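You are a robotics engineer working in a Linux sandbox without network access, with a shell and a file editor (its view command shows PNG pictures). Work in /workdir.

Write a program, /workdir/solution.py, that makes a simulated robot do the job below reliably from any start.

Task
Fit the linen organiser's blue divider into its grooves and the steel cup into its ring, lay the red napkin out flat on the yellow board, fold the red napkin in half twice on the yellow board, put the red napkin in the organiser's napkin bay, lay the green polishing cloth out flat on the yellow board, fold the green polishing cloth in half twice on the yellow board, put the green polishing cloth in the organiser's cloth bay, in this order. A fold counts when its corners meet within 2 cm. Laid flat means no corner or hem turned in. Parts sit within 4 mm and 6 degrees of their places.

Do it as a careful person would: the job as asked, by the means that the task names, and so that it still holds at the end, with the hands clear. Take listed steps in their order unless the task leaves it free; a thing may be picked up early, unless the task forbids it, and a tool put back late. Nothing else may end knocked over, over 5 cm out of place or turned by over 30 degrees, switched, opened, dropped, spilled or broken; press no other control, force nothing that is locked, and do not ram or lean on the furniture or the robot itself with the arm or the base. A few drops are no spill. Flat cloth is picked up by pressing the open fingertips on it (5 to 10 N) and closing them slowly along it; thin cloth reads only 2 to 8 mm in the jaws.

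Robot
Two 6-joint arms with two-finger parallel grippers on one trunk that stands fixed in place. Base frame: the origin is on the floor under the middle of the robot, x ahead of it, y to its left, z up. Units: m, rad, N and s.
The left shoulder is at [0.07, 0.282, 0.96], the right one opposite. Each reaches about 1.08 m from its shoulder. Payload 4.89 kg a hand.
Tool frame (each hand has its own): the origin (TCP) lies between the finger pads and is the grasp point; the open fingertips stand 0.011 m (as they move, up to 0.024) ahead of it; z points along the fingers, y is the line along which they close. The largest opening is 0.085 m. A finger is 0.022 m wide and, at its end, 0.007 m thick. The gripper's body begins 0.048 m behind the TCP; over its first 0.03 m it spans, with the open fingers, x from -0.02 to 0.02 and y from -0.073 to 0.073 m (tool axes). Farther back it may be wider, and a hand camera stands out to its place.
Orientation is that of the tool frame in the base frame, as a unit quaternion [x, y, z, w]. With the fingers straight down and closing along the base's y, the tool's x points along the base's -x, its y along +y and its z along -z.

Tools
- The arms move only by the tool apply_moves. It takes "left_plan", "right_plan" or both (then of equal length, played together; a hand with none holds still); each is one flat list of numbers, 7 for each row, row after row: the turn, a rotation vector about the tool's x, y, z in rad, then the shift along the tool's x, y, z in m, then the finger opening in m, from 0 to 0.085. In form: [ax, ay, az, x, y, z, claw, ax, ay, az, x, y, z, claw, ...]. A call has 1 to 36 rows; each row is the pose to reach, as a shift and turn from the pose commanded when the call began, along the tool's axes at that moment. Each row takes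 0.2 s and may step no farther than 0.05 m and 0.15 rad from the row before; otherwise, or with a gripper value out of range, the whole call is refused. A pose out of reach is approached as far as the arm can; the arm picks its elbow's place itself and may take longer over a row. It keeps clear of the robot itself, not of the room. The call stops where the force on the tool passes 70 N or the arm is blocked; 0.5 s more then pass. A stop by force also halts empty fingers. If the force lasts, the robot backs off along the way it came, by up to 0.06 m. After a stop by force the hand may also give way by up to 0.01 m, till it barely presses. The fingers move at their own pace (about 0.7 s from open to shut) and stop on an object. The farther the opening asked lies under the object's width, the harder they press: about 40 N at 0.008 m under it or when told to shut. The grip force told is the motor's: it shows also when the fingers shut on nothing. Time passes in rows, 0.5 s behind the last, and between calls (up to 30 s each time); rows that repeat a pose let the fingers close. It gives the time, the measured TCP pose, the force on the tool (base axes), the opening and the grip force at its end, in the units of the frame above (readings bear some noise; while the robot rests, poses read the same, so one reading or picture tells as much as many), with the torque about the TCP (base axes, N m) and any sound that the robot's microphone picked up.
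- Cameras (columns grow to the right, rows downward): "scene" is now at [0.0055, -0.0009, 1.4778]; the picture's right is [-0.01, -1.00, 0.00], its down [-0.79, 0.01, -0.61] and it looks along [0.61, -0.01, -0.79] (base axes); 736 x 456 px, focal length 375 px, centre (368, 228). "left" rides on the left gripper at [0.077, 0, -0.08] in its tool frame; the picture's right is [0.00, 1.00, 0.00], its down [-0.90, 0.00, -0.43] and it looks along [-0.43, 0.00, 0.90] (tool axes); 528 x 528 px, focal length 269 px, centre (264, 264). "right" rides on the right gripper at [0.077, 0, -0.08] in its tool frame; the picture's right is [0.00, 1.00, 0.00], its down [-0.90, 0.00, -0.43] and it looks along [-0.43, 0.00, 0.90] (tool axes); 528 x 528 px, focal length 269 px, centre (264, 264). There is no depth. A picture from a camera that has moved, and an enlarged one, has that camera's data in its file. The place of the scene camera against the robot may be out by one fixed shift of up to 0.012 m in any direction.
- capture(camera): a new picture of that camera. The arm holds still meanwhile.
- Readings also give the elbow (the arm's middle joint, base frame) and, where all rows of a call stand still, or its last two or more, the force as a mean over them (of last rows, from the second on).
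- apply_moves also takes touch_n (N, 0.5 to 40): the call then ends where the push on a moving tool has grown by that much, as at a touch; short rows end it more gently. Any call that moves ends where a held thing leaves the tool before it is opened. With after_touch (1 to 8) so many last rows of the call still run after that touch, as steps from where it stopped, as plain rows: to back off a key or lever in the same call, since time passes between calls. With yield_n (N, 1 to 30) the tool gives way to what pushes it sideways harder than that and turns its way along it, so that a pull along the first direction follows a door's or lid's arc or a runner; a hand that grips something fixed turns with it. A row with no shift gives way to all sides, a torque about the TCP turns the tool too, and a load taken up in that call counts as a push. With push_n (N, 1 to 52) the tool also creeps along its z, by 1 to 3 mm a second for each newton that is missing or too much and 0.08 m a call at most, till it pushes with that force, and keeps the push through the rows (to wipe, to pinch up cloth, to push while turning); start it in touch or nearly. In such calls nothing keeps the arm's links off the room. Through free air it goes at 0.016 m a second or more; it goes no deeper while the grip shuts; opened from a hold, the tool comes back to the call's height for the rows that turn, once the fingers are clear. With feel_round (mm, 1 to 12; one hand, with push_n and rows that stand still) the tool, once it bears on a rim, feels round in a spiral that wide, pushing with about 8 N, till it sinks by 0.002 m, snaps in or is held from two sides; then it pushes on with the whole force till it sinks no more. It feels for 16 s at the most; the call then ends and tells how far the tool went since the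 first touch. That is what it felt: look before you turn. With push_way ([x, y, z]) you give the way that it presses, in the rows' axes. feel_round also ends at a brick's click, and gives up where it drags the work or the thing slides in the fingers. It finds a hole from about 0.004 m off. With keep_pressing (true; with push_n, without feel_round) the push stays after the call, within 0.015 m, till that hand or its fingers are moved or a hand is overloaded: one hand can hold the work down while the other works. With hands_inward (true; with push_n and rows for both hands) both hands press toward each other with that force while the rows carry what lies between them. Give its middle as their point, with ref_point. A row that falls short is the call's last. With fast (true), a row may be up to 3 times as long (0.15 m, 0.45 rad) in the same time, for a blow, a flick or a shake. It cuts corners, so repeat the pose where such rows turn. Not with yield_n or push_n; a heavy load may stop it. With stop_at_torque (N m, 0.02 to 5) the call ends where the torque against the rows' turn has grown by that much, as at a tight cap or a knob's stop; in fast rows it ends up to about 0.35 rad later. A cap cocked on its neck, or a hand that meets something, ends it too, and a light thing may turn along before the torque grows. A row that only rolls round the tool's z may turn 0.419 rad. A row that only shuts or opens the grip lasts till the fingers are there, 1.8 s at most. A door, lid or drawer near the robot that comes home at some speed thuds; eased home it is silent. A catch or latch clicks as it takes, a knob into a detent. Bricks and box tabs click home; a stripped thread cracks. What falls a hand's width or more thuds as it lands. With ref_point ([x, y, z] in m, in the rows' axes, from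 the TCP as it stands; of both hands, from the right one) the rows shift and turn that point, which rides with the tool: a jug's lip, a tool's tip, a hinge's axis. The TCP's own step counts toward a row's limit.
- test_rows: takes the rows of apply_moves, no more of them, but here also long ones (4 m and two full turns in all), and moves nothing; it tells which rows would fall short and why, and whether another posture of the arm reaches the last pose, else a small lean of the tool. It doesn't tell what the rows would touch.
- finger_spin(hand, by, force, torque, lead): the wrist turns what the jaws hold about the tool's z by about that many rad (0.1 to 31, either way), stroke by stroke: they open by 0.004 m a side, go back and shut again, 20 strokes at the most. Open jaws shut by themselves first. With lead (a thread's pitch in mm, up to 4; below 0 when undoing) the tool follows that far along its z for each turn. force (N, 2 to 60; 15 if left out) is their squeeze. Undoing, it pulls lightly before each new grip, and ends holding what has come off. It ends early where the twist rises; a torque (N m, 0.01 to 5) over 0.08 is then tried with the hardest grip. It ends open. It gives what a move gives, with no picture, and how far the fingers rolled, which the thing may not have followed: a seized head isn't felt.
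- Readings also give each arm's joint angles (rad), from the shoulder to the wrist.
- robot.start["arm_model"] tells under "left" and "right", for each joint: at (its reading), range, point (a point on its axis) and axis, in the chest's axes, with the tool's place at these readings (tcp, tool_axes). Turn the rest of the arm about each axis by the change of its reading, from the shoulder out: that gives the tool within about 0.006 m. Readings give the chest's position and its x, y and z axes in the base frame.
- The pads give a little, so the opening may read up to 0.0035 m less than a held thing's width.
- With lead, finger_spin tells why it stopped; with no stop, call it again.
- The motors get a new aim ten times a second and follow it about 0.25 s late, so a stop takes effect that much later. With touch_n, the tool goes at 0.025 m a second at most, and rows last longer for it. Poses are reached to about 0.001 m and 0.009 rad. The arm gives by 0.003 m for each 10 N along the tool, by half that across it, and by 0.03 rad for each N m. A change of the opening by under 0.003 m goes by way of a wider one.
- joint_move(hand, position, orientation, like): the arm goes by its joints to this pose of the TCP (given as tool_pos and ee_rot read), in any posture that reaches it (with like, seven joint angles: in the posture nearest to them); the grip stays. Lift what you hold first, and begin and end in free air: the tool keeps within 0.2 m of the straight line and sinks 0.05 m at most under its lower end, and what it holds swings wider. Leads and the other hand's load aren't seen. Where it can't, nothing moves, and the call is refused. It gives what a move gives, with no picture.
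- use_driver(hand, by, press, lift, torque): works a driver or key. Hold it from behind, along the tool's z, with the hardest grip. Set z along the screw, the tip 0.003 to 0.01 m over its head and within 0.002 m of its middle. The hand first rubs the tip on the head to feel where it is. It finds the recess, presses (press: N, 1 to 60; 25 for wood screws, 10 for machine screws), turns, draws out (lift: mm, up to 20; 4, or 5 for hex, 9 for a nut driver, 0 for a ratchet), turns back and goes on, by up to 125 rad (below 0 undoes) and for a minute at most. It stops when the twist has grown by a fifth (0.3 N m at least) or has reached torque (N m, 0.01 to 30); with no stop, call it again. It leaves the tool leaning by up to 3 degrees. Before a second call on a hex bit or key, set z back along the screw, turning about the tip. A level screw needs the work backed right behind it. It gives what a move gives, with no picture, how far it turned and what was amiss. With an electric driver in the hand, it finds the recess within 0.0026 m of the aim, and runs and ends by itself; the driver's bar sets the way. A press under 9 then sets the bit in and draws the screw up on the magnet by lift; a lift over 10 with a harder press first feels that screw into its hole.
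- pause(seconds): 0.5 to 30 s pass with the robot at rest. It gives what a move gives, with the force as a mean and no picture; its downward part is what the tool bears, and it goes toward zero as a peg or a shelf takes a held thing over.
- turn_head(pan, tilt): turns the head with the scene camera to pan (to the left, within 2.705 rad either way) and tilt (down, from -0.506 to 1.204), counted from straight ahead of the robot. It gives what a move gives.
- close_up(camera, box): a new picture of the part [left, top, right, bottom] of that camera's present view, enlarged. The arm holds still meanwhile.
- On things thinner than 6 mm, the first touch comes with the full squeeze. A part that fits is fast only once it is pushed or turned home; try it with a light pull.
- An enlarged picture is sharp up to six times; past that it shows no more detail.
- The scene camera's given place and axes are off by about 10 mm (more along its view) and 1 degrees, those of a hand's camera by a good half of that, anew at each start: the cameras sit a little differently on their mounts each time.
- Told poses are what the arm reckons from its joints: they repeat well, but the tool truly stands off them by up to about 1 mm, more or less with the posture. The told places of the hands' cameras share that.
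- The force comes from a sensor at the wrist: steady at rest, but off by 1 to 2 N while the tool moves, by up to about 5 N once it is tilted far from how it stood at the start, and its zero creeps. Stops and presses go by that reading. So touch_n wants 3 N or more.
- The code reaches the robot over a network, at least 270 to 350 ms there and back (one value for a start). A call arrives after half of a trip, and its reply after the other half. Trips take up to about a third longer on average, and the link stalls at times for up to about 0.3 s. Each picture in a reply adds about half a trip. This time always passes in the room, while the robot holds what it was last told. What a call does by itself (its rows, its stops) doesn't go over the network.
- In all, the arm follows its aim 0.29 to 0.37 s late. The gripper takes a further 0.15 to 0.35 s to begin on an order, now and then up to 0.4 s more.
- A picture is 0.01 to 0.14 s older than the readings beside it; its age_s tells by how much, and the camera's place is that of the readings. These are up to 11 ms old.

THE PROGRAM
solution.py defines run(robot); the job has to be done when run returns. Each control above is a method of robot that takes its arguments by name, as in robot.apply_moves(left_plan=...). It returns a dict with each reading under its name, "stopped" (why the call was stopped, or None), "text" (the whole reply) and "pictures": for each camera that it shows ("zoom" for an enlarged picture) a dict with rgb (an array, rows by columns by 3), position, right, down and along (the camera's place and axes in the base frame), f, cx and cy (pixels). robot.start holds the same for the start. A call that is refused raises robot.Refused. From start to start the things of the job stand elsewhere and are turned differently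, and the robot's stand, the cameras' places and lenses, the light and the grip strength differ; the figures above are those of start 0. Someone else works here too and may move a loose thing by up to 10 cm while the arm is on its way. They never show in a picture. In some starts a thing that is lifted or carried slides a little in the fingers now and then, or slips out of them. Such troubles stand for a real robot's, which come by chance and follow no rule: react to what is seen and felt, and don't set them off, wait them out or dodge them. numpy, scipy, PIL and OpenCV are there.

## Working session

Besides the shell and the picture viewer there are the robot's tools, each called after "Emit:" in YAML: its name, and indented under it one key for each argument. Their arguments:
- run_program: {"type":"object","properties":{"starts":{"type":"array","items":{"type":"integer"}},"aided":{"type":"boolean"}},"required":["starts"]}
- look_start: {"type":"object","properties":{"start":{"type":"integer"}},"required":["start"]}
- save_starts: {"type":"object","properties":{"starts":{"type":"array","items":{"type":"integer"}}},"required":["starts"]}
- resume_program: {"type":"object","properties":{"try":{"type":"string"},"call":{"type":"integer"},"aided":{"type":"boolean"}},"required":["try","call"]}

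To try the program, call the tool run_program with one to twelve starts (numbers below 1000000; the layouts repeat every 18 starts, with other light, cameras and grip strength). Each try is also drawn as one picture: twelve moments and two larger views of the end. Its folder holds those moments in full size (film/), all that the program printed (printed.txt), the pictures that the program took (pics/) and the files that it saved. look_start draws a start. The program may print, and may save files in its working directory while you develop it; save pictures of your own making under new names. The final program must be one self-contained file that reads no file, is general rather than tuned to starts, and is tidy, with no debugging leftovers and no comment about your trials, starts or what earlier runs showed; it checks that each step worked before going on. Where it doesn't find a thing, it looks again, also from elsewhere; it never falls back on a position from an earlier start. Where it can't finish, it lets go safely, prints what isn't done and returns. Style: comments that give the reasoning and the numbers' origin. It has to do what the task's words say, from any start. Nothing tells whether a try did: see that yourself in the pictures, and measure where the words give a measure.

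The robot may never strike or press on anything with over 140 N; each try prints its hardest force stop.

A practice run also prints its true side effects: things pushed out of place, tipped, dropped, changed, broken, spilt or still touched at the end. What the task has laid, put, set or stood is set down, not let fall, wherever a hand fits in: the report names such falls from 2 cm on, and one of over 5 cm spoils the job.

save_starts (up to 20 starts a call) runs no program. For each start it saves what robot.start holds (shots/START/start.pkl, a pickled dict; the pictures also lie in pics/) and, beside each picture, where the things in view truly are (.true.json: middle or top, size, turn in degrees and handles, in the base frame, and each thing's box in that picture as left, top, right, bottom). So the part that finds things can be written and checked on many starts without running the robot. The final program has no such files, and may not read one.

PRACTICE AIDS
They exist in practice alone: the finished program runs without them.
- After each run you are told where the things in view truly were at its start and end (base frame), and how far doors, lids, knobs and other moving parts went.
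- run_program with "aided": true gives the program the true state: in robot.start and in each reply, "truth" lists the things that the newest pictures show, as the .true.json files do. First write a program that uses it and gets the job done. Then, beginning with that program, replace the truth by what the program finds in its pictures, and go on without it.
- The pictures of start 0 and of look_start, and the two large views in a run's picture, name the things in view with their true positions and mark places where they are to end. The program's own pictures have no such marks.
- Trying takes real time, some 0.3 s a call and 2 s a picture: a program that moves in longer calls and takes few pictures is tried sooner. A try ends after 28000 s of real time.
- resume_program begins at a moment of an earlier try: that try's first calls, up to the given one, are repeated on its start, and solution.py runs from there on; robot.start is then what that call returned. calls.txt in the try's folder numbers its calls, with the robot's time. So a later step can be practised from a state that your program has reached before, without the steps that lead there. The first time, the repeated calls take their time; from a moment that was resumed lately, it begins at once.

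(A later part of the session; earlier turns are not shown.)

```bash
cd /workdir/dev; wc -l src/*; cat mk.sh; cat src/a_head.py src/b_motion.py
```

```text
   90 src/a_head.py
  175 src/b_motion.py
  191 src/c_vision.py
  149 src/d_eyes.py
  232 src/e_parts.py
  351 src/f_cloths.py
   33 src/g_run.py
 1221 total
#!/bin/bash
cd /workdir/dev; cat src/[a-x]_*.py "$@" > ../solution.py; python3 -m py_compile ../solution.py && echo ok
"""Stock the linen organiser: fit the divider and the cup, then fold and stow both cloths.

All places are in the board frame. Its origin is the middle of the yellow board's top, u points to
the organiser, v runs from the napkin bay to the cloth bay, and z is up. A hand's pose is the point
where its shut fingertips meet, with the tool's axes as the columns of a matrix.
"""
from functools import partial

import cv2
import numpy as np
from scipy.spatial.transform import Rotation

U, V, UP = np.eye(3)
LEFT, RIGHT = 'left', 'right'
HANDS = (LEFT, RIGHT)

# The things' own measures (m).
BOARD = np.array([.152, .147])      # half sizes
TABLE = -.004                       # the board is 4 mm thick
LABEL = np.array([.060, .022])      # half sizes of the label on each bay's floor
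DIVIDER = np.array([.0825, .0025, .0275])   # half sizes
DIVIDER_FOOT = .002                 # its lower edge while it stands in its rest
CUP_RADIUS, CUP_HEIGHT = .025, .070
CLOTHS = {'red': .25, 'green': .26}         # both are squares
# The organiser, measured from the middle between its grooves.
FLOOR, WALL, RING_TOP = .001, .031, .024
LABELS = {'red': -.090 * V, 'green': .090 * V}
BAYS = {'red': -.087 * V, 'green': .087 * V}
RING = np.array([-.1172, .1440, 0])

# The gripper (m).
OPEN = .085
FINGER = .007                       # a finger's thickness at its end
TIP = .024                          # the shut fingertips, ahead of the TCP
CAMERA = np.array([.077, 0, -.080 - TIP])   # the hand camera, from the shut fingertips
WRIST = .266                        # the wrist, behind the shut fingertips


class Unfinished(Exception):
    """A step could not be done, in spite of its retries."""


def unit(v):
    return np.asarray(v, float) / np.linalg.norm(v)


def flat(p):
    return np.array([p[0], p[1], 0.])


def spin(axis, angle):
    return Rotation.from_rotvec(unit(axis) * angle).as_matrix()


def bearing(v):
    return float(np.arctan2(v[1], v[0]))


def wrap(angle, period=2 * np.pi):
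    return (angle + period / 2) % period - period / 2


def heading(way, lean=0.):
    """Tool axes with the fingers down, closing across `way`, and the camera looking along it.

    A positive lean swings the fingers toward `way`.
    """
    x = -unit(flat(way))
    return np.column_stack([x, np.cross(-UP, x), -UP]) @ spin(-V, lean)


def ground(point):
    """The height of what lies under a point: the board or the table."""
    return 0. if (np.abs(point[:2]) < BOARD).all() else TABLE


def fit(residuals, guess, spread, gates):
    """Gauss-Newton fit that trusts `guess` within `spread`. Residuals that are nan or over a gate are ignored."""
    guess, spread = np.array(guess, float), np.array(spread, float)
    x = guess.copy()
    for gate in gates:
        r = residuals(x)
        slopes = np.nan_to_num(np.column_stack([(residuals(x + step * 1e-3) - r) * 1e3 for step in np.diag(spread)]))
        r = np.nan_to_num(r, nan=gate)
        weights = np.clip(1 - (r / gate) ** 2, 0, 1) ** 2 / gate ** 2
        x = x - spread * np.linalg.solve(slopes.T @ (slopes * weights[:, None]) + np.eye(len(x)),
                                         slopes.T @ (weights * r) + (x - guess) / spread)
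    return x


# ---------------------------------------------------------------- moving

class Arm:
    """One arm's kinematics in the base frame, from the model that the robot gives at the start."""

    def __init__(self, model, chest, chest_axes):
        live = [i for i, axis in enumerate(model['axis']) if np.any(axis)]
        self.rest = np.array(model['at'])[live]
        self.limits = np.array(model['range'])[live]
        self.points = np.array(model['point'])[live] @ chest_axes + chest
        self.axes = np.array([unit(model['axis'][i]) for i in live]) @ chest_axes
        self.tcp = np.array(model['tcp']) @ chest_axes + chest
        self.tool = (np.array(model['tool_axes']) @ chest_axes).T

    def forward(self, angles):
        R, shift, points, axes = np.eye(3), np.zeros(3), [], []
        turns = Rotation.from_rotvec(self.axes * (angles - self.rest)[:, None]).as_matrix()
        for turn, point, axis in zip(turns, self.points, self.axes):
            points.append(R @ point + shift)
            axes.append(R @ axis)
            shift = shift + R @ (point - turn @ point)
            R = R @ turn
        return R @ self.tcp + shift, R @ self.tool, np.array(points), np.array(axes)

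    def reaches(self, tcp, R):
        """Whether the pose has a posture with the elbow still bent and no joint at its stop."""
        angles = self.rest.copy()
        for _ in range(30):
            at, turned, points, axes = self.forward(angles)
            error = np.r_[tcp - at, Rotation.from_matrix(R @ turned.T).as_rotvec() * .3]
            if np.linalg.norm(error) < 3e-4:
                angles[5] = wrap(angles[5])
                slack = min((angles - self.limits[:, 0]).min(), (self.limits[:, 1] - angles).min())
                return angles[2] > .25 and slack > .05
            J = np.c_[np.cross(axes, at - points), axes * .3].T
            step = J.T @ np.linalg.solve(J @ J.T + 1e-4 * np.eye(6), error)
            angles += step * min(1, .5 / np.abs(step).max())
            angles[2] = max(angles[2], .02)
        return False


class Hands:
    """Both arms, moved in the board frame. A goal is (point, axes, opening); None keeps a part."""

    PARKS = {LEFT: (np.array([-.40, .10, .19]), heading(U)), RIGHT: (np.array([.08, -.30, .19]), heading(V))}
    CLEAR = .10     # fingertips this high pass over everything on the work table

    def __init__(self, robot):
        self.robot = robot
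        self.last = dict(robot.start)
        self.origin, self.axes = np.zeros(3), np.eye(3)
        self.offset = {hand: np.zeros(3) for hand in HANDS}     # where a tool truly stands, from its reading
        chest = np.array(self.last['chest position']), np.array(self.last['chest axes'])
        self.arms = {hand: Arm(self.last['arm_model'][hand], *chest) for hand in HANDS}
        self.claw = {hand: min(OPEN, self.gap(hand)) for hand in HANDS}

    def call(self, control, **arguments):
        reply = getattr(self.robot, control)(**arguments)
        self.last.update(reply)
        return reply

    def local(self, point):
        return (np.array(point) - self.origin) @ self.axes

    def rot(self, hand):
        return self.axes.T @ Rotation.from_quat(self.last[hand + '_ee_rot']).as_matrix()

    def pos(self, hand):
        return self.local(self.last[hand + '_tool_pos']) + self.offset[hand] + self.rot(hand)[:, 2] * TIP

    def gap(self, hand):
        return self.last[hand + '_finger_gap']

    def holds(self, hand):
        """Shut on nothing, the fingers read 0; one layer of cloth reads 1.5 mm."""
        return self.claw[hand] == 0 and self.gap(hand) > .0005

    def force(self, hand):
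        return np.array(self.last[hand + '_ft_force']) @ self.axes

    def reaches(self, hand, point, R):
        return self.arms[hand].reaches(self.origin + self.axes @ (point - R[:, 2] * TIP), self.axes @ R)

    def outward(self, hand, point):
        """The level way from the arm's first joint to the point."""
        return flat(point - self.local(self.arms[hand].points[0]))

    def down(self, hand):
        """Straight down, in the hand's axes."""
        return [float(x) for x in -self.rot(hand)[2]]

    def play(self, paths, **options):
        """Run each hand's list of goals as rows. Returns why it stopped early, or None."""
        count = max(map(len, paths.values()))
        for first in range(0, count, 36):
            plans = {}
            for hand, path in paths.items():
                if first and np.linalg.norm(path[min(first, len(path)) - 1][0] - self.pos(hand)) > .03:
                    return 'out of reach'
                R0 = self.rot(hand)
                tcp = self.pos(hand) - R0[:, 2] * TIP
                rows = []
                for point, R, claw in (path + path[-1:] * (count - len(path)))[first:first + 36]:
                    rows += [*Rotation.from_matrix(R0.T @ R).as_rotvec(), *(point - R[:, 2] * TIP - tcp) @ R0, claw]
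                    self.claw[hand] = claw
                plans[hand + '_plan'] = [float(x) for x in rows]
            stopped = self.call('apply_moves', **plans, **options)['stopped']
            if stopped:
                return stopped
        return None

    def split(self, hand, point, R):
        """The tool's axes as a heading angle and a tilt vector.

        The wrist cannot roll through the heading that faces the arm's own base, so the angle is
        counted from the opposite one. The wrist stands 0.127 m beside the plane of the arm.
        """
        hinge = np.cross(-UP, R[:, 2])
        sine = np.linalg.norm(hinge)
        tilt = hinge / max(sine, 1e-9) * np.arctan2(sine, -R[2, 2])
        way = -(Rotation.from_rotvec(-tilt).as_matrix() @ R)[:, 0]
        out = self.outward(hand, point - R[:, 2] * WRIST)
        middle = bearing(out) + (1 if hand == LEFT else -1) * np.arcsin(.127 / np.linalg.norm(out))
        return np.r_[middle + wrap(bearing(way) - middle), tilt]

    def go(self, goals, step=.04, turn=.13, hold=0, **options):
        """Move the hands together along straight lines through their goals, then hold for some rows."""
        goals = {hand: goal if isinstance(goal, list) else [goal] for hand, goal in goals.items()}
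        paths = {hand: [(self.pos(hand), self.rot(hand), self.claw[hand])] for hand in goals}
        for leg in range(max(map(len, goals.values()))):
            legs, rows = {}, 1
            for hand, goal in goals.items():
                a = paths[hand][-1]
                b = [old if new is None else new for old, new in zip(a, goal[min(leg, len(goal) - 1)])]
                start = self.split(hand, *a[:2])
                change = self.split(hand, *b[:2]) - start
                angle = np.linalg.norm(change)
                rows = max(rows, (np.linalg.norm(b[0] - a[0]) + TIP * angle) / step, angle / turn)
                legs[hand] = a[0], b[0] - a[0], start, change, b[2]
            rows = int(np.ceil(rows))
            for hand, (point, shift, start, change, claw) in legs.items():
                for part in np.arange(1, rows + 1) / rows:
                    angle, *tilt = start + change * part
                    R = Rotation.from_rotvec(tilt).as_matrix() @ heading([np.cos(angle), np.sin(angle)])
                    paths[hand].append((point + shift * part, R, claw))
        return self.play({hand: path[1:] + path[-1:] * hold for hand, path in paths.items()}, **options)

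    def travel(self, goals, hold=1):
        """Go up, across and down to each hand's goal."""
        def raised(point):
            return flat(point) + UP * max(point[2], self.CLEAR)
        for inward in (0, .03):     # a stretched arm can rise only if it also draws in
            starts = {hand: self.pos(hand) - unit(self.outward(hand, self.pos(hand))) * inward for hand in goals}
            stopped = self.go({hand: [(raised(starts[hand]), None, None), (raised(point), R, claw), (point, R, claw)]
                               for hand, (point, R, claw) in goals.items()}, step=.045, hold=hold)
            if stopped and stopped != 'out of reach' and 'left the tool' not in stopped:
                raise Unfinished('an arm was stopped on its way: ' + stopped)
            if all(np.linalg.norm(self.pos(hand) - goal[0]) < .03 for hand, goal in goals.items()):
                return

    def park(self, *hands):
        away = [hand for hand in hands if np.linalg.norm(self.pos(hand) - self.PARKS[hand][0]) > .02]
        if away:
            self.travel({hand: (*self.PARKS[hand], OPEN) for hand in away}, hold=0)

    def grip(self, claw, *hands):
        self.claw.update({hand: claw for hand in hands})
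        self.call('apply_moves', **{hand + '_plan': [0.] * 6 + [float(claw)] for hand in hands})

    def press(self, hand, force, rows, **options):
        """Creep straight down until the hand pushes with this force."""
        return self.play({hand: [(self.pos(hand), self.rot(hand), self.claw[hand])] * rows},
                         push_n=force, push_way=self.down(hand), **options)
```

```bash
cd /workdir/dev; cat src/f_cloths.py src/g_run.py
```

```text
# ---------------------------------------------------------------- the cloths

def corners_of(outline, angle):
    """The outline's corners, by their sides in the turned frame: (-, -), (+, -), (+, +), (-, +).

    Blur rounds a corner off by about a pixel, 2 mm, which is added again.
    """
    ways = np.array([-U - V, U - V, U + V, V - U]) @ spin(UP, angle).T
    return outline[(outline @ ways.T).argmax(0)] + ways * .002


def slant(outline, edge):
    """How far most of the outline is turned from the board's edges. What hangs off the table is left out."""
    chords = np.roll(outline, -12, 0) - np.roll(outline, 12, 0)
    chords = chords[(outline[:, 1] > edge + .005) & (outline[:, 0] > outline[:, 0].max() - .2)]
    return np.angle(np.sum((chords[:, 0] + 1j * chords[:, 1]) ** 4)) / 4


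def pose_of(corners):
    """The middle of four corners, and how far their sides are turned."""
    sides = np.roll(corners, -1, 0) - corners
    return corners.mean(0), bearing(sides[0] - sides[2] + np.cross(sides[1] - sides[3], UP))


def measures(corners, length, width):
    """Whether the corners make this rectangle, to the 2 cm that the job allows."""
    sides = np.linalg.norm(np.roll(corners, -1, 0) - corners, axis=1)
    diagonals = np.linalg.norm(corners[:2] - corners[2:], axis=1)
    misses = np.r_[np.sort(sides) - [width, width, length, length], diagonals - np.hypot(length, width)]
    return np.abs(misses).max() < .025


def short(claw):
    """How far the fingertips stand behind their shut place at this opening."""
    return TIP - np.interp(claw, (0, .02, .04, .06, OPEN), (TIP, .0237, .0222, .0185, .011))


def rolled(roll):
    """Tool axes with the fingers swung from straight down toward +v, closing in that same plane."""
    return spin(U, roll) @ heading(U)


class Cloths:
    """Lays out, folds and stows the cloths.

    A pinch leaves a lasting crease, which shortens the cloth and spoils the folds. So a cloth is
    slid till a hem sticks out over the table's edge, and is taken there with a finger on each face.
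    """

    OVERHANG = .022     # a longer hem droops too steeply to be scooped up
    SPOT = np.array([.015, -.005, 0])   # where an open cloth lies: all on the board, and far from the other one
    P = dict(roll=.55, low=.042, near=-.029, grip=.065, arc=.8, inset=.055, wall=.042, claw=.05, high=.055, far=.11, pre=.03, q=1, fix1=.013, fix0=0, inw=.025, back=.005)
    BITE = .019         # how much of it comes between the pads

    def __init__(self, hands, eyes):
        self.hands, self.eyes = hands, eyes
        self.view = None        # the last picture of the cloth in work
        self.corners = None     # its corners there

    def find(self, colour, first=RIGHT):
        """The cloth's outline. The right camera sees all of the board, the left one the table before it."""
        stations = {RIGHT: ((0, -.11, .34), V), LEFT: ((-.30, 0, .33), U)}
        for hand in sorted(HANDS, key=lambda hand: hand != first):
            self.hands.park(*set(HANDS) - {hand})
            self.view = self.eyes.look(hand, *stations[hand])
            outline = self.view.cloth(colour)
            if outline is not None:
                return outline
        raise Unfinished(f'the {colour} cloth was not found')

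    def look(self, colour, first=RIGHT):
        outline = self.find(colour, first)
        self.corners = corners_of(outline, slant(outline, self.eyes.edge))
        return self.corners

    def alight(self, hand, point, R, claw):
        """Bring the open fingertips to 5 mm over a point of the cloth."""
        hands = self.hands
        hands.park(*set(HANDS) - {hand})
        point = flat(point) + UP * (ground(point) - short(claw))
        hands.travel({hand: (point + UP * .08, R, claw)}, hold=0)
        hands.go({hand: [(point + UP * height, R, claw) for height in (.04, .025, .015, .009, .005)]}, hold=1)

    def rise(self, hand):
        self.hands.go({hand: (self.hands.pos(hand) + UP * .05, None, None)}, step=.025)

    def slide(self, hand, point, R, legs):
        """Press the open fingertips on a point, and draw the cloth along. Each leg is a place and a turn."""
        hands = self.hands
        self.alight(hand, point, R, OPEN)
        stops = [flat(hands.pos(hand))] * 4
        for place, angle in legs:
            change = np.r_[place[:2], angle] - stops[-1]
            rows = int(max(np.linalg.norm(change[:2]) / .012, abs(change[2]) / .06)) + 2
            stops += list(stops[-1] + np.outer(np.arange(1, rows + 1) / rows, change))
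        stops += stops[-1:]
        for first in range(0, len(stops), 36):
            height = hands.pos(hand)[2]
            hands.play({hand: [(np.array([u, v, height]), spin(UP, angle) @ R, OPEN)
                               for u, v, angle in stops[first:first + 36]]}, push_n=7)
        self.rise(hand)

    def scoop(self, hand, u):
        """Take the hem that sticks out over the table's edge. True if the fingers hold it.

        Shut on straight, the drooping hem would buckle. So the lower finger first rises along the
        table's face till it carries the hem, and then stays where it is while the upper one comes down.
        """
        hands, R, claw = self.hands, rolled(1.), .06

        def lower_tip(v, z, claw):
            tip = np.array([u, self.eyes.edge + v, TABLE + z])
            return tip + R[:, 2] * short(claw) + R[:, 1] * claw / 2, R, claw
        hands.travel({hand: lower_tip(-.028, -.028, claw)}, hold=0)
        hands.go({hand: lower_tip(-.004, -.028, claw)}, step=.01, hold=1)
        hands.go({hand: [lower_tip(-.004, 0, claw)] + [lower_tip(-.003, .001, left) for left in np.linspace(.05, 0, 6)]},
                 step=.008, hold=1)
        hands.grip(0, hand)
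        if hands.holds(hand):
            return True
        self.draw_out(hand)
        return False

    def draw_out(self, *holding):
        """Open a little, and draw the lower finger out from under the hem."""
        hands = self.hands
        hands.grip(.012, *holding)
        back = {hand: -V * np.sign(hands.rot(hand)[1, 2]) for hand in holding}
        hands.go({hand: [(hands.pos(hand) + back[hand] * x + UP * z, None, None) for x, z in ((.03, .003), (.04, .04))]
                  for hand in holding}, step=.008)

    def carry(self, grips, stops, step=.02, hold=0):
        """Move the hands, each at its own u, through stops of (v, z, roll)."""
        return self.hands.go({hand: [(np.array([u, v, z]), rolled(roll), None) for v, z, roll in stops]
                              for hand, u in grips.items()}, step=step, hold=hold)

    def make_room(self):
        """Draw the green cloth back if it reaches into the red one's place, as it may after freeing the cup."""
        outline, corner = self.find('green', LEFT), self.SPOT + (V - U) * (CLOTHS['red'] / 2 + .008)
        over = outline[outline[:, 1] < corner[1], 0].max(initial=-1) - corner[0]
        if over > 0:
            middle = outline.mean(0)
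            self.slide(LEFT, middle, heading(U), [(middle - U * (over + .005), 0)])

    def sweep(self, side, first, last):
        """Press the left fingertips on the cloth, and move the one on this side by 4 mm a row. The other stays."""
        point, R = self.hands.pos(LEFT), self.hands.rot(LEFT)
        claws = np.r_[[first] * 3, np.linspace(first, last, int(abs(last - first) / .004) + 1), [last] * 4]
        # The fingers are a row late. A row without any shift would wait for them, hence the 0.4 mm.
        self.hands.play({LEFT: [(point + R @ [.0004 * (row % 2), side * (late - first) / 2, short(late) - short(first)], R, claw)
                                for row, (late, claw) in enumerate(zip(np.r_[first, claws], claws))]}, push_n=7)

    def hop(self, point, angle, side):
        """Pinch a dart into the hem, and lift it over the board's edge. True if the fingers had hold of it."""
        hands, claw, P = self.hands, self.P['claw'], self.P
        R = spin(UP, angle) @ heading(U)
        self.alight(LEFT, point - V * side * claw / 2, R, claw)
        self.sweep(side, claw, 0)
        hands.grip(0, LEFT)
        held = hands.holds(LEFT)
        if held:
            start, high, far = flat(hands.pos(LEFT)), P['high'], P['far']
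            hands.go({LEFT: [(start + [u, side * v, z], None, None) for u, v, z in
                             ((0, .005, high), (far - .04, P['inw'], high), (far - .005, P['back'], .012), (far, P['back'], .004))]},
                     step=.01, hold=1)
        self.sweep(side, 0, claw + .006)
        self.rise(LEFT)
        return held

    def cross_edge(self, colour):
        """Bring the +u hem up on the board, whose edge is a wall to it.

        A lifted dart clears some 80 mm of the hem to each side. The hem's outer end passes beside the
        board, so one dart near its inner end will do, once the cloth lies far enough out.
        """
        step, side, out = -BOARD[0], 1 if colour == 'red' else -1, self.P['pre'] if colour == 'red' else 0
        for _ in range(4):
            outline = self.find(colour, LEFT)
            corners = corners_of(outline, slant(outline, self.eyes.edge))
            angle = bearing(corners[2] - corners[1]) - np.pi / 2
            hem = outline[((outline - corners[1]) @ spin(UP, angle) @ U > -.014) & (np.abs(outline[:, 1]) < BOARD[1])]
            if hem[:, 0].min() > step + .003:
                return
            if out:
                point = np.array([corners[:, 0].mean(), self.eyes.edge + out + .016, 0])
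                self.slide(LEFT, point, heading(V), [(point - V * out, 0)])
                out = 0
                continue
            end = (corners[1:3, 1] * side).max()
            v = side * np.clip(-.025, end - .045, end - .015)
            green = self.view.cloth('green') if colour == 'red' else None
            if green is not None:       # it overlaps the red one, and must stay out of the pinch
                v = min(v, green[green[:, 0] > step - .05, 1].min(initial=1) - .012)
            u = hem[np.abs(hem[:, 1] - v + side * .025).argmin(), 0]
            if self.hop(np.array([(u if u > step + .035 else min(u, step)) - .018, v, 0]), angle, side):
                return
        raise Unfinished(f"the {colour} cloth could not be lifted over the board's edge")

    def lay_out(self, colour):
        """Bring the open cloth to the middle of the board by stages, with a look after each.

        It is always pulled by its leading hem. Pushed or turned while a hem hangs off the table, it would buckle.
        """
        size, step, edge, hand = CLOTHS[colour], -BOARD[0], self.eyes.edge, LEFT
        if colour == 'red':
            self.make_room()
        self.cross_edge(colour)
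        for _ in range(6):
            outline = self.find(colour, hand)
            corners = self.corners = corners_of(outline, slant(outline, edge))
            angle = bearing(corners[2] - corners[1]) - np.pi / 2
            middle, ahead, hand = corners.mean(0), spin(UP, angle) @ U, RIGHT
            lead = corners[1:3].mean(0) - ahead * .025
            if middle[1] > .04:
                point = corners[:2].mean(0) + V * .035
                self.slide(LEFT, point, heading(V), [(point - V * (middle[1] + .01), 0)])
                hand = LEFT
            elif middle[0] > step + .08:
                middle, angle = pose_of(corners)
                if (np.abs(corners[:, :2]) < BOARD - .002).all() and abs(angle) < .1:
                    if measures(corners, size, size) and cv2.contourArea(np.float32(outline[:, :2])) > .88 * size ** 2:
                        return
                    break
                if corners[:2, 1].min() < edge + .005:      # what hangs off the table is not seen
                    middle = corners[2:].mean(0) - spin(UP, angle) @ V * size / 2
                lead = unit(self.SPOT - middle) * min(.08, 2 * np.linalg.norm(self.SPOT - middle))
                self.slide(RIGHT, middle + lead, spin(UP, angle) @ heading(V), [(self.SPOT + lead @ spin(UP, angle), -angle)])
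            elif lead[0] < step + .015:
                self.slide(LEFT, lead - U * .05, heading(U), [(lead - U * .02, 0)])
                hand = LEFT
            else:
                self.slide(RIGHT, lead, spin(UP, angle) @ heading(U), [((self.SPOT[0] + size / 2 - .03, lead[1]), -.6 * angle)])
        raise Unfinished(f'the {colour} cloth would not lie flat on the board')

    def present(self, colour, u, quarters=0):
        """Turn the cloth, and slide it till its -v hem sticks out over the table's edge. Returns its corners."""
        hem, corners, turn = self.eyes.edge - self.OVERHANG, np.roll(self.corners, quarters, 0), quarters * np.pi / 2
        lengths = np.linalg.norm(corners[[3, 2]] - corners[:2], axis=1)
        packet = lengths.mean() < .2
        for _ in range(5):
            if packet:      # it stands out straight, but its thick fold ends 13 mm beyond the hems
                corners[1] += unit(corners[2] - corners[1]) * self.P['fix1']
                corners[0] += unit(corners[3] - corners[0]) * self.P['fix0']
                middle, angle = corners.mean(0), bearing(corners[1] - corners[0])
            else:           # its hem droops, so that is told by the far side
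                corners[:2] = corners[[3, 2]] + [unit(side) * n for side, n in zip(corners[:2] - corners[[3, 2]], lengths)]
                middle, angle = pose_of(corners)
            misses = corners[:2, 1] - hem
            if abs(corners[:2, 0].mean() - u) < .012 and abs(misses.mean()) < .005 and np.abs(misses).max() < .009:
                return corners
            end = np.array([u, hem, 0]) + (middle - corners[:2].mean(0)) @ spin(UP, angle)
            legs = [(0 * U, -angle)] if turn else []
            self.slide(RIGHT, middle, spin(UP, angle + turn) @ heading(V), legs + [(end, -angle)])
            corners, turn = self.look(colour), 0.
        raise Unfinished(f"the {colour} cloth's hem would not come to the table's edge")

    def retreat(self, colour):
        """After a missed scoop, slide the cloth back from the table's edge, to measure it anew."""
        middle = self.look(colour).mean(0)
        self.slide(RIGHT, middle, heading(V), [(middle * U, 0)])
        self.look(colour)

    def fold_once(self, colour):
        """Lift the cloth by two corners, lay its free hem down, and lay the held hem on that one."""
        hands, edge, size = self.hands, self.eyes.edge, CLOTHS[colour]
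        for _ in range(3):
            corners = self.present(colour, .01)
            grips = {LEFT: corners[0, 0] + .018, RIGHT: corners[1, 0] - .018}
            # This pose swings the right shoulder out of the place where the left wrist goes to scoop.
            hands.travel({RIGHT: (np.array([grips[RIGHT], .03, .15]), rolled(.9), .06)}, hold=0)
            if self.scoop(LEFT, grips[LEFT]):
                self.carry({LEFT: grips[LEFT]}, [(edge, .004, .5)])
                if self.scoop(RIGHT, grips[RIGHT]):
                    break
                self.draw_out(LEFT)
            self.retreat(colour)
        else:
            raise Unfinished(f'the {colour} cloth could not be taken by its corners')
        hang, hem = size - self.BITE, -size / 4
        # Drawn in over the table's edge, the free hem is stroked backward and cannot turn under.
        self.carry(grips, [(edge + .007, .03, .5), (-.12, .15, .4), (-.12, hang + .02, .3), (edge - .033, hang + .02, .3),
                           (edge - .033, hang - .035, .3)], hold=2)
        self.carry(grips, [(hem + .06, hang - .035, .3), (hem + .15, hang - .123, .3), (hem + .085, .07, .35)], .013, 2)
        shifts = {}
        for hand, index, settling in ((LEFT, 0, .006), (RIGHT, 1, 0)):      # let go, the left corner falls back a little
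            u = corners[index, 0]
            outline = self.eyes.snap(hand).cloth(colour, (u - .15, hem - .05), (u + .15, hem + .08), 2000)
            free = np.array([u, hem, 0]) if outline is None else corners_of(outline, 0)[index]
            shifts[hand] = free - corners[index] + V * settling
        across = np.mean([shift[0] for shift in shifts.values()])
        hands.go({hand: [(np.array([grips[hand] + across, edge + shift[1] + v, z]), rolled(.9), None)
                         for v, z in ((.02, .035), (.003, .019))] for hand, shift in shifts.items()}, step=.01, hold=1)
        self.draw_out(*grips)
        if not measures(self.look(colour), size, size / 2):
            raise Unfinished(f"the {colour} cloth's first fold is not true")

    def fold_again(self, colour):
        """Carry one end of the strip over onto the other. If the strip hung, its two layers would splay."""
        size, quarters = CLOTHS[colour], -1
        for _ in range(3):
            corners, quarters = self.present(colour, -.062, quarters), 0
            grip = min(corners[0, 0] + self.P['grip'], -.058)     # only the left hand can roll over; it reaches no farther
            self.hands.park(RIGHT)
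            if self.scoop(LEFT, grip):
                start, end = self.eyes.edge - .003, corners[3, 1] - self.BITE + .002
                # The arc is flatter than a half circle, so that it leaves the other end lying still.
                radius = (end - start) / 2
                self.carry({LEFT: grip}, [(start + radius * (1 - np.cos(angle)), self.P['arc'] * radius * np.sin(angle), roll)
                                          for angle, roll in np.linspace((.3, 1.), (2.6, -.9), 9)], .015)
                self.carry({LEFT: grip + corners[3, 0] - corners[0, 0] + .003}, [(end, .019, -.9)], .01, 1)
                self.draw_out(LEFT)
                if measures(self.look(colour), size / 2, size / 2):
                    return
            self.retreat(colour)
            if not measures(self.corners, size, size / 2):
                break
        raise Unfinished(f"the {colour} cloth's second fold is not true")

    def stow(self, colour):
        """Take the packet by its open side, where the fold beside the fingers keeps the layers in line."""
        hands, edge, hang, quarters = self.hands, self.eyes.edge, CLOTHS[colour] / 2 - self.BITE, int(self.P['q'])
        self.eyes.find_organiser()
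        for _ in range(3):
            corners, quarters = self.present(colour, .03, quarters), 0
            grip = corners[0, 0] + self.P['inset']
            if self.scoop(RIGHT, grip):
                break
            self.retreat(colour)
        else:
            raise Unfinished(f'the folded {colour} cloth could not be taken')
        self.carry({RIGHT: grip}, [(edge + .007, .03, .9), (-.14, .18, .7)])
        u, v, _ = self.eyes.in_organiser(BAYS[colour]) + U * (grip - corners[:2, 0].mean())
        self.carry({RIGHT: u}, [(v + .025, .18, .7)], hold=2)
        # The packet is laid down taut. The jaws stay flat and high: a sharp bend in them would last.
        roll, low, near = self.P['roll'], self.P['low'], self.P['near']
        self.carry({RIGHT: u}, [(v + .025, hang + .03, .7), (v + self.P['wall'], hang + .005, .7), (v + .01, hang - .02, .7),
                                (v + near, low, roll)], .01, 1)
        hands.grip(.012, RIGHT)
        self.carry({RIGHT: u}, [(v + near - .03 * np.sin(roll), low + .03 * np.cos(roll), roll), (v - .05, .12, roll)], .008)
        if not self.stowed(colour, self.eyes.look(RIGHT, *self.eyes.OVER_BAYS)):
            raise Unfinished(f'the {colour} cloth does not lie folded in its bay')

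    def stowed(self, colour, view):
        bay, half = self.eyes.in_organiser(BAYS[colour])[:2], CLOTHS[colour] / 2
        outline = view.cloth(colour, bay - .13, bay + .13)
        if outline is None:
            return False
        # Off the board, the pale border is added all round, and the packet's height enlarges it too.
        middle, _, size = rectangle(outline)
        return np.abs(middle[:2] - bay).max() < .03 and half - .03 < size[1] and size[0] < half + .045

# ---------------------------------------------------------------- the job

def withdraw(hands):
    """Set down on the board whatever a hand still holds, and take both hands clear."""
    for hand, u in ((RIGHT, .08), (LEFT, -.08)):
        if hands.holds(hand):
            hands.travel({hand: (U * u + UP * hands.CLEAR, hands.rot(hand), 0.)})
            hands.go({hand: (U * u, None, None)}, step=.005, touch_n=5)
            hands.grip(OPEN, hand)
        hands.park(hand)


def run(robot):
    hands = Hands(robot)
    eyes = Eyes(hands)
    parts, cloths = Parts(hands, eyes), Cloths(hands, eyes)
    steps = [('find the board and the organiser', eyes.survey),
             ('fit the divider', parts.fit_divider), ('fit the cup', parts.fit_cup)]
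    for colour in CLOTHS:
        steps += [(f'{verb} the {colour} cloth', partial(step, colour))
                  for verb, step in (('lay out', cloths.lay_out), ('fold', cloths.fold_once),
                                     ('fold again', cloths.fold_again), ('put away', cloths.stow))]
    for done, (_, step) in enumerate(steps):
        try:
            step()
        except (Unfinished, robot.Refused) as reason:
            print(f'Stopped: {reason}. Not done: ' + ', '.join(name for name, _ in steps[done:]) + '.')
            break
    try:
        if eyes.organiser is not None:      # before that there is no board frame, and nothing is held
            withdraw(hands)
    except (Unfinished, robot.Refused) as reason:
        print(f'The hands could not be taken clear: {reason}.')
```

```bash
cd /workdir/dev; cat src/c_vision.py src/d_eyes.py
```

```text
# ---------------------------------------------------------------- seeing

# Hue range (degrees) and least saturation; wide enough for the cameras' colour casts.
# The blue limit leaves out the pale blue of the next table.
COLOURS = {'yellow': (40, 72, .24), 'red': (-20, 16, .42), 'green': (110, 180, .20), 'blue': (190, 235, .34)}


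def disc(radius):
    return cv2.getStructuringElement(cv2.MORPH_ELLIPSE, (2 * radius + 1,) * 2)


def blobs(mask):
    """The outer contours in a mask, largest first."""
    found = cv2.findContours(mask.astype(np.uint8), cv2.RETR_EXTERNAL, cv2.CHAIN_APPROX_NONE)[0]
    return sorted((contour[:, 0] for contour in found), key=cv2.contourArea, reverse=True)


def rectangle(points):
    """Middle, angle of the long side and (long, short) sizes of the least rectangle round the points."""
    middle, size, angle = cv2.minAreaRect(np.float32(points)[:, :2] * 1000)
    angle = np.radians(angle) + (np.pi / 2 if size[1] > size[0] else 0)
    return flat(middle) / 1000, wrap(angle, np.pi), np.sort(size)[::-1] / 1000


class View:
    """A picture with its camera, which `locate` sets in the board frame."""

    def __init__(self, camera, picture):
        self.camera, self.rgb, self.f = camera, picture['rgb'], picture['f']
        self.centre = np.array([picture['cx'], picture['cy']]) - .5
        self.told = np.array(picture['position']), np.column_stack([picture[k] for k in ('right', 'down', 'along')])
        self.outlines = {}

    def locate(self, origin, axes, mount):
        """`mount` is how the camera truly sits against its told place: a shift and a turn."""
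        place, R = self.told
        self.place = (place + R @ mount[:3] - origin) @ axes
        self.R = axes.T @ R @ Rotation.from_rotvec(mount[3:]).as_matrix()
        return self

    def pixels(self, points):
        seen = (points - self.place) @ self.R
        return self.centre + self.f * seen[..., :2] / np.maximum(seen[..., 2:], 1e-3)

    def cast(self, pixels, z):
        """Where the pixels' rays meet the level plane at this height."""
        rays = np.c_[(pixels - self.centre) / self.f, np.ones(len(pixels))] @ self.R.T
        return self.place + rays * ((z - self.place[2]) / np.minimum(rays[:, 2:], -1e-3))

    def plan(self, image, z, middle, half, step):
        """The image as seen straight down on a level plane; columns follow u and rows follow v."""
        u, v = np.meshgrid(*(m + np.arange(-half, half + step / 2, step) for m in middle[:2]))
        where = self.pixels(np.dstack([u, v, np.full_like(u, z)])).astype(np.float32)
        return cv2.remap(np.float32(image), where[..., 0], where[..., 1], cv2.INTER_LINEAR)

    def mask(self, colour):
        low, high, least = COLOURS[colour]
        smooth = cv2.GaussianBlur(np.float32(self.rgb) / 255, (0, 0), .8)
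        hue, saturation, value = np.moveaxis(cv2.cvtColor(smooth, cv2.COLOR_RGB2HSV), -1, 0)
        return ((hue - low) % 360 < high - low) & (saturation > least) & (value > .15)

    def outline(self, colour):
        """Points where the colour falls to half its strength, to a quarter of a pixel."""
        if colour not in self.outlines:
            r, g, b = np.moveaxis(cv2.GaussianBlur(np.float32(self.rgb), (0, 0), .7), -1, 0)
            strength = {'yellow': g - b, 'red': r - g, 'green': g - r}[colour]
            inner = cv2.erode(np.float32(self.mask(colour)), disc(1))
            level = cv2.blur(strength * inner, (21, 21)) / np.maximum(cv2.blur(inner, (21, 21)), 1e-3)
            # The board and the labels are some 100 strong; dark things that the board lights are under 25.
            share = cv2.resize(np.where(level > 30, strength / np.maximum(level, 30), 0), None, fx=4, fy=4)
            edges = [(edge[::16] - 1.5) / 4 for edge in blobs(share > .5) if cv2.contourArea(edge) > 2000]
            self.outlines[colour] = self.within(np.vstack(edges + [np.zeros((0, 2))]))
        return self.outlines[colour]

    def within(self, pixels):
        return pixels[((pixels > 3) & (pixels < np.array(self.rgb.shape[1::-1]) - 4)).all(1)]

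    def outside(self, colour, z, middle, yaw, half):
        """The colour's outline on a plane, and how many pixels it lies outside a rectangle there."""
        points = self.cast(self.outline(colour), z)
        beyond = (np.abs(((points - middle) @ spin(UP, yaw))[:, :2]) - half).max(1)
        return points, beyond * self.f / np.linalg.norm(points - self.place, axis=1)

    def board_errors(self):
        """The cloths hide the board's -u edge, so that one is left out."""
        points, errors = self.outside('yellow', 0, 0, 0, BOARD)
        return np.where(points[:, 0] > -.09, errors, np.nan)

    def label_errors(self, organiser):
        middle, yaw = flat(organiser), organiser[2]
        return np.concatenate([self.outside(colour, FLOOR, middle + spin(UP, yaw) @ place, yaw, LABEL)[1]
                               for colour, place in LABELS.items()])

    def organiser_guess(self):
        """The organiser's (u, v, yaw) from a patch of the size of one of its labels, or None."""
        for colour, place in LABELS.items():
            for edge in blobs(cv2.morphologyEx(np.uint8(self.mask(colour)), cv2.MORPH_CLOSE, disc(2)))[:8]:
                middle, yaw, size = rectangle(self.cast(edge, FLOOR))
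                if np.abs(size / LABEL / 2 - 1).max() < .17 and middle[0] > BOARD[0] and abs(yaw) < .7:
                    return np.r_[(middle - spin(UP, yaw) @ place)[:2], yaw]
        return None

    def divider_errors(self, edge, middle, R):
        """How many pixels each edge point lies outside the outline of a divider in this pose."""
        signs = np.array([(a, b, c) for a in (-1, 1) for b in (-1, 1) for c in (-1, 1)])
        corners = self.pixels(middle + (signs * DIVIDER) @ R.T)
        hull = corners[cv2.convexHull(np.float32(corners), returnPoints=False)[:, 0]]
        sides = np.roll(hull, -1, 0) - hull
        normals = sides[:, ::-1] * [1, -1] / np.linalg.norm(sides, axis=1)[:, None]
        return (edge @ normals.T - (hull * normals).sum(1)).max(1)

    def divider_edge(self):
        pieces = [edge for edge in blobs(self.mask('blue')) if len(edge) > 60]
        return self.within(np.vstack(pieces + [np.zeros((0, 2))]))[::2]

    def upright_divider(self, foot):
        """The (u, v, yaw) of the divider, standing with its lower edge at this height, or None."""
        edge, best = self.divider_edge(), (0, None)

        def errors(x):
            return self.divider_errors(edge, flat(x) + UP * (foot + DIVIDER[2]), spin(UP, x[2]))
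        for piece in blobs(self.mask('blue'))[:3]:
            top = self.cast(piece, foot + 2 * DIVIDER[2])
            middle, yaw, size = rectangle(top)
            if not .09 < size[0] < .22:
                continue
            # Cast on the plane of the top edge, the side face falls toward the camera.
            away = spin(UP, yaw) @ V
            away *= np.sign(away @ (middle - self.place))
            middle = middle + away * (size[1] / 2 - DIVIDER[1])
            pose = fit(errors, [*middle[:2], yaw], [.03, .03, .2], (30, 20, 12, 8, 5, 3, 3, 3))
            best = max(best, ((np.abs(errors(pose)) < 2).sum() * 2 / len(piece), pose), key=lambda b: b[0])
        # The face that the yellow board lights may not show as blue, and then half the outline fits.
        return best[1] if best[0] > .33 else None

    def divider_ends(self, pose, foot):
        """Where the divider's top edge ends, along its length from `pose`; nan for an end out of view."""
        turn, along = spin(UP, pose[2]), np.arange(-.11, .11, .0002)
        line = flat(pose) + UP * (foot + 2 * DIVIDER[2]) + np.outer(along, turn @ U)
        where = np.float32([self.pixels(line + turn @ V * side) for side in (-.001, 0, .001)])
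        blue = cv2.remap(np.float32(self.rgb[..., 2]) - self.rgb[..., 0], where[..., 0], where[..., 1],
                         cv2.INTER_LINEAR, borderValue=np.nan).mean(0)
        ends = []
        for order in (slice(None), slice(None, None, -1)):
            strength = np.nan_to_num(blue[order])
            near = np.argmax(strength > 45)
            # Half way between the ground and the edge's own blue, 2 to 5 mm inside.
            level = (strength[near + 10:near + 25].mean() + strength[max(near - 20, 0)]) / 2 if near < 600 else np.inf
            first = np.argmax(strength > level)
            ends.append(along[order][first] if first > 10 and np.isfinite(blue[order][first - 10]) else np.nan)
        return np.array(ends)

    def cloth(self, colour, low=(-.5, -.4), high=(.17, .4), least=7000):
        """The outline of the largest piece of this cloth between two places, or None."""
        def above(mask):
            return np.uint8(self.plan(mask, .002, (0, 0), .5, .001) > .5)
        places = np.dstack(np.meshgrid(*[np.arange(-500, 501) / 1000] * 2))
        piece = above(self.mask(colour)) & ((places > low) & (places < high)).all(2)
        piece = cv2.morphologyEx(cv2.morphologyEx(piece, cv2.MORPH_OPEN, disc(1)), cv2.MORPH_CLOSE, disc(9))
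        # The green cloth has a pale border, 10 mm wide. On the board, a hem ends where the yellow begins.
        piece = cv2.dilate(piece, np.ones((21, 21) if colour == 'green' else (1, 1)))
        piece |= cv2.dilate(piece, disc(5)) & (np.abs(places) < BOARD - .003).all(2)
        piece &= ~above(np.any([self.mask(other) for other in COLOURS if other != colour], 0))
        edges = blobs(cv2.morphologyEx(piece, cv2.MORPH_OPEN, disc(1)))
        if edges and cv2.contourArea(edges[0]) > least:
            return np.c_[edges[0] / 1000 - .5, np.zeros(len(edges[0]))]
        return None

    def rim_scores(self, z, middle, half, step):
        """For each place in a square, the share of a circle of the cup's size that shows as an edge."""
        margin = int(round(CUP_RADIUS / step)) + 4
        image = cv2.GaussianBlur(self.plan(np.sqrt(self.rgb / 255), z, middle, half + margin * step, step), (0, 0), .8)
        gu, gv = (cv2.Sobel(image, cv2.CV_32F, *order, scale=1 / 8) for order in ((1, 0), (0, 1)))
        # Edge directions as doubled angles: the steel is lighter than its ground here, darker there.
        cosine, sine, power = (gu * gu - gv * gv).sum(2), (2 * gu * gv).sum(2), (gu * gu + gv * gv).sum(2)
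        power += (12 * step) ** 2 * 3
        u, v = np.meshgrid(*[np.arange(-margin, margin + 1) * step] * 2)
        ring = np.exp(-((np.hypot(u, v) - CUP_RADIUS + .0005) / .0012) ** 2)
        angle = 2 * np.arctan2(v, u)
        scores = sum(cv2.filter2D(part / power, -1, np.float32(ring * wave(angle) / ring.sum()))
                     for part, wave in ((cosine, np.cos), (sine, np.sin)))
        return scores[margin:-margin, margin:-margin]


def cup_rim(views, z, middle, half, step=.001):
    """The best place for the cup's rim at this height in a square, and its score from 0 to 1."""
    scores = np.mean([view.rim_scores(z, middle, half, step) for view in views], 0)
    row, column = np.unravel_index(scores.argmax(), scores.shape)
    return flat(middle) + flat(np.array([column, row]) * step - half), scores.max()


class Eyes:
    """Takes pictures, and finds the board frame and how the hand cameras sit on their mounts."""

    # Camera place, heading and lean of the survey. Opposite headings tell a camera's own shift
    # from the board's, and the spread of places tells its roll from the board's turn.
    SURVEY = {
        RIGHT: [((.17, -.10, .27), V, 0), ((.26, -.07, .20), V, 0), ((.25, 0, .27), -U, 0), ((.12, .02, .20), U, 0),
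                ((.03, 0, .27), U, 0), ((-.06, .04, .24), V, .2)],
        LEFT: [((-.08, -.03, .22), V, 0), ((-.10, 0, .27), U, 0), ((-.03, .18, .27), -V, 0), ((.15, .05, .21), -U, -.35),
               ((-.12, .15, .22), U, 0), ((-.30, .02, .30), U, 0)]}

    OVER_BAYS = (.25, .02, .27), -U, -.2

    def __init__(self, hands):
        self.hands = hands
        self.mounts = {camera: np.zeros(6) for camera in (LEFT, RIGHT, 'scene')}
        self.organiser = None       # (u, v, yaw)
        self.edge = None            # the v of the table's front edge

    def placed(self, view):
        hands = self.hands
        origin = hands.origin - hands.axes @ hands.offset.get(view.camera, np.zeros(3))
        return view.locate(origin, hands.axes, self.mounts[view.camera])

    def snap(self, camera):
        return self.placed(View(camera, self.hands.call('capture', camera=camera)['pictures'][camera]))

    def look(self, hand, place, way, lean=0.):
        """Bring a hand's camera to this place and take a picture."""
        R = heading(way, lean)
        self.hands.travel({hand: (np.array(place) - R @ CAMERA, R, OPEN)})
        return self.snap(hand)

    def in_organiser(self, place):
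        return flat(self.organiser) + spin(UP, self.organiser[2]) @ place

    def sight_board(self):
        """A first board frame from the head camera, good to some 3 cm. The labels tell which way is u."""
        hands, view = self.hands, self.snap('scene')
        heights = np.arange(.55, .95, .002)
        for edge in blobs(view.mask('yellow'))[:2]:
            # The board's known size tells its height.
            view.locate(np.zeros(3), np.eye(3), np.zeros(6))
            z = min(heights, key=lambda z: abs(rectangle(view.cast(edge, z))[2].sum() - 2 * BOARD.sum()))
            middle, yaw, size = rectangle(view.cast(edge, z))
            for quarter in range(4 if np.abs(size - 2 * BOARD).max() < .02 else 0):
                origin, axes = middle + UP * z, spin(UP, yaw + quarter * np.pi / 2)
                self.organiser = view.locate(origin, axes, np.zeros(6)).organiser_guess()
                if self.organiser is not None:
                    hands.origin, hands.axes = origin, axes
                    return True
        return False

    def find_board(self):
        hands = self.hands
        if self.sight_board():
            return
        # The hands may hide the labels: take them up and aside, then look round.
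        hands.go({hand: [(flat(hands.pos(hand)) + UP * 1.08, None, None), (np.array([.5, side, 1.08]), None, None)]
                  for hand, side in ((LEFT, .42), (RIGHT, -.5))})
        for pan, tilt in ((0, .9), (-.3, .8), (.3, .8), (-.8, .8), (.8, .8), (0, .6)):
            hands.call('turn_head', pan=pan, tilt=tilt)
            if self.sight_board():
                return
        raise Unfinished('the yellow board and the organiser were not found')

    def touch_board(self):
        """No picture from above tells the board's height from the camera's, so feel it."""
        hands = self.hands
        hands.travel({RIGHT: (np.array([.03, -.04, .07]), heading(V), 0.)})
        for _ in range(3):
            if hands.go({RIGHT: (hands.pos(RIGHT) - UP * .05, None, None)}, step=.005, touch_n=4):
                hands.press(RIGHT, 4, 5)
                hands.origin = hands.origin + UP * hands.pos(RIGHT)[2]
                return
        raise Unfinished('the board was not felt where it was seen')

    def touch_edge(self):
        """Feel for the table's front edge with the shut fingertips, from the open side."""
        hands, R = self.hands, spin(U, 1.) @ heading(U)
        hands.travel({RIGHT: (np.array([.12, -BOARD[1] - .07, TABLE - .016]), R, 0.)})
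        if not hands.go({RIGHT: (hands.pos(RIGHT) + V * .07, None, None)}, step=.004, touch_n=4):
            raise Unfinished("the table's edge was not felt before the board")
        # What touches is the upper finger's outer edge.
        self.edge = hands.pos(RIGHT)[1] + FINGER * np.cos(1.)
        hands.go({RIGHT: (hands.pos(RIGHT) - V * .02, None, None)})

    def calibrate(self, views):
        """Fit the board frame, the organiser and both camera mounts to the edges in these pictures."""
        hands = self.hands
        origin, axes = hands.origin, hands.axes

        def errors(x, labels, views=views):
            hands.origin, hands.axes = origin + axes @ flat(x), axes @ spin(UP, x[2])
            self.organiser, self.mounts[LEFT], self.mounts[RIGHT] = x[3:6], x[6:12], x[12:18]
            hands.offset[LEFT] = flat(x[20:])       # the arms may differ by 2 mm; the right one sets the frame
            # Two numbers are how far each camera's blur moves an edge, in pixels.
            return np.concatenate([
                np.r_[self.placed(view).board_errors(), view.label_errors(self.organiser) if labels else []]
                - x[18 + (view.camera == RIGHT)] for view in views])
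        spread = [.03, .03, .05] * 2 + [.005, .005, .01, .008, .008, .008] * 2 + [.3, .3, .002, .002]
        # The frame comes first, or the mounts would take up its error. The labels come last: they are
        # narrower than the first frame may be off.
        x = np.zeros(len(spread))
        x[:3] = fit(lambda frame: errors(np.r_[frame, x[3:]], False), x[:3], spread[:3], (60, 60, 50, 40, 30, 30, 25, 25))
        x = fit(lambda x: errors(x, False), x, spread, (25, 25, 20, 20, 15, 12, 8, 5))
        errors(x, False)
        guesses = [guess for guess in (view.organiser_guess() for view in views) if guess is not None]
        if not guesses:
            return False
        x[3:6] = np.median(guesses, 0)
        x = fit(lambda x: errors(x, True), x, spread, (10, 8, 5, 3, 2, 2, 1.5, 1.5))
        # With a right fit, most points that lie near an edge lie on it, in every picture.
        misfits = [np.abs(errors(x, True, [view])) for view in views]
        return all((misfit < 1.5).sum() > max(20, .5 * (misfit < 10).sum()) for misfit in misfits)

    def survey(self):
        hands = self.hands
        self.find_board()
        hands.park(*HANDS)
        self.touch_board()
        for _ in range(2):
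            views = []
            for hand, stations in self.SURVEY.items():
                views += [self.look(hand, *station) for station in stations]
                hands.park(hand)
            if self.calibrate(views):
                return self.touch_edge()
        raise Unfinished('the pictures of the board and the organiser do not agree')

    def read_labels(self, views):
        """The organiser's (u, v, yaw) as these pictures show it, or None. A cloth may cover one label."""
        guesses = [guess for guess in (view.organiser_guess() for view in views) if guess is not None]
        if not guesses:
            return None
        return fit(lambda x: np.concatenate([view.label_errors(x) for view in views]),
                   np.median(guesses, 0), [.02, .02, .1], (12, 8, 5, 3, 2, 2))

    def find_organiser(self):
        """The organiser is loose, so look anew where it is. Returns the pictures."""
        self.hands.park(LEFT)
        for stations in ((((.17, -.10, .27), V), ((.12, .02, .20), U), self.OVER_BAYS), (((.12, -.05, .36), U),)):
            views = [self.look(RIGHT, *station) for station in stations]
            organiser = self.read_labels(views)
            if organiser is not None:
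                self.organiser = organiser
                return views
        raise Unfinished('the organiser was not found')
```

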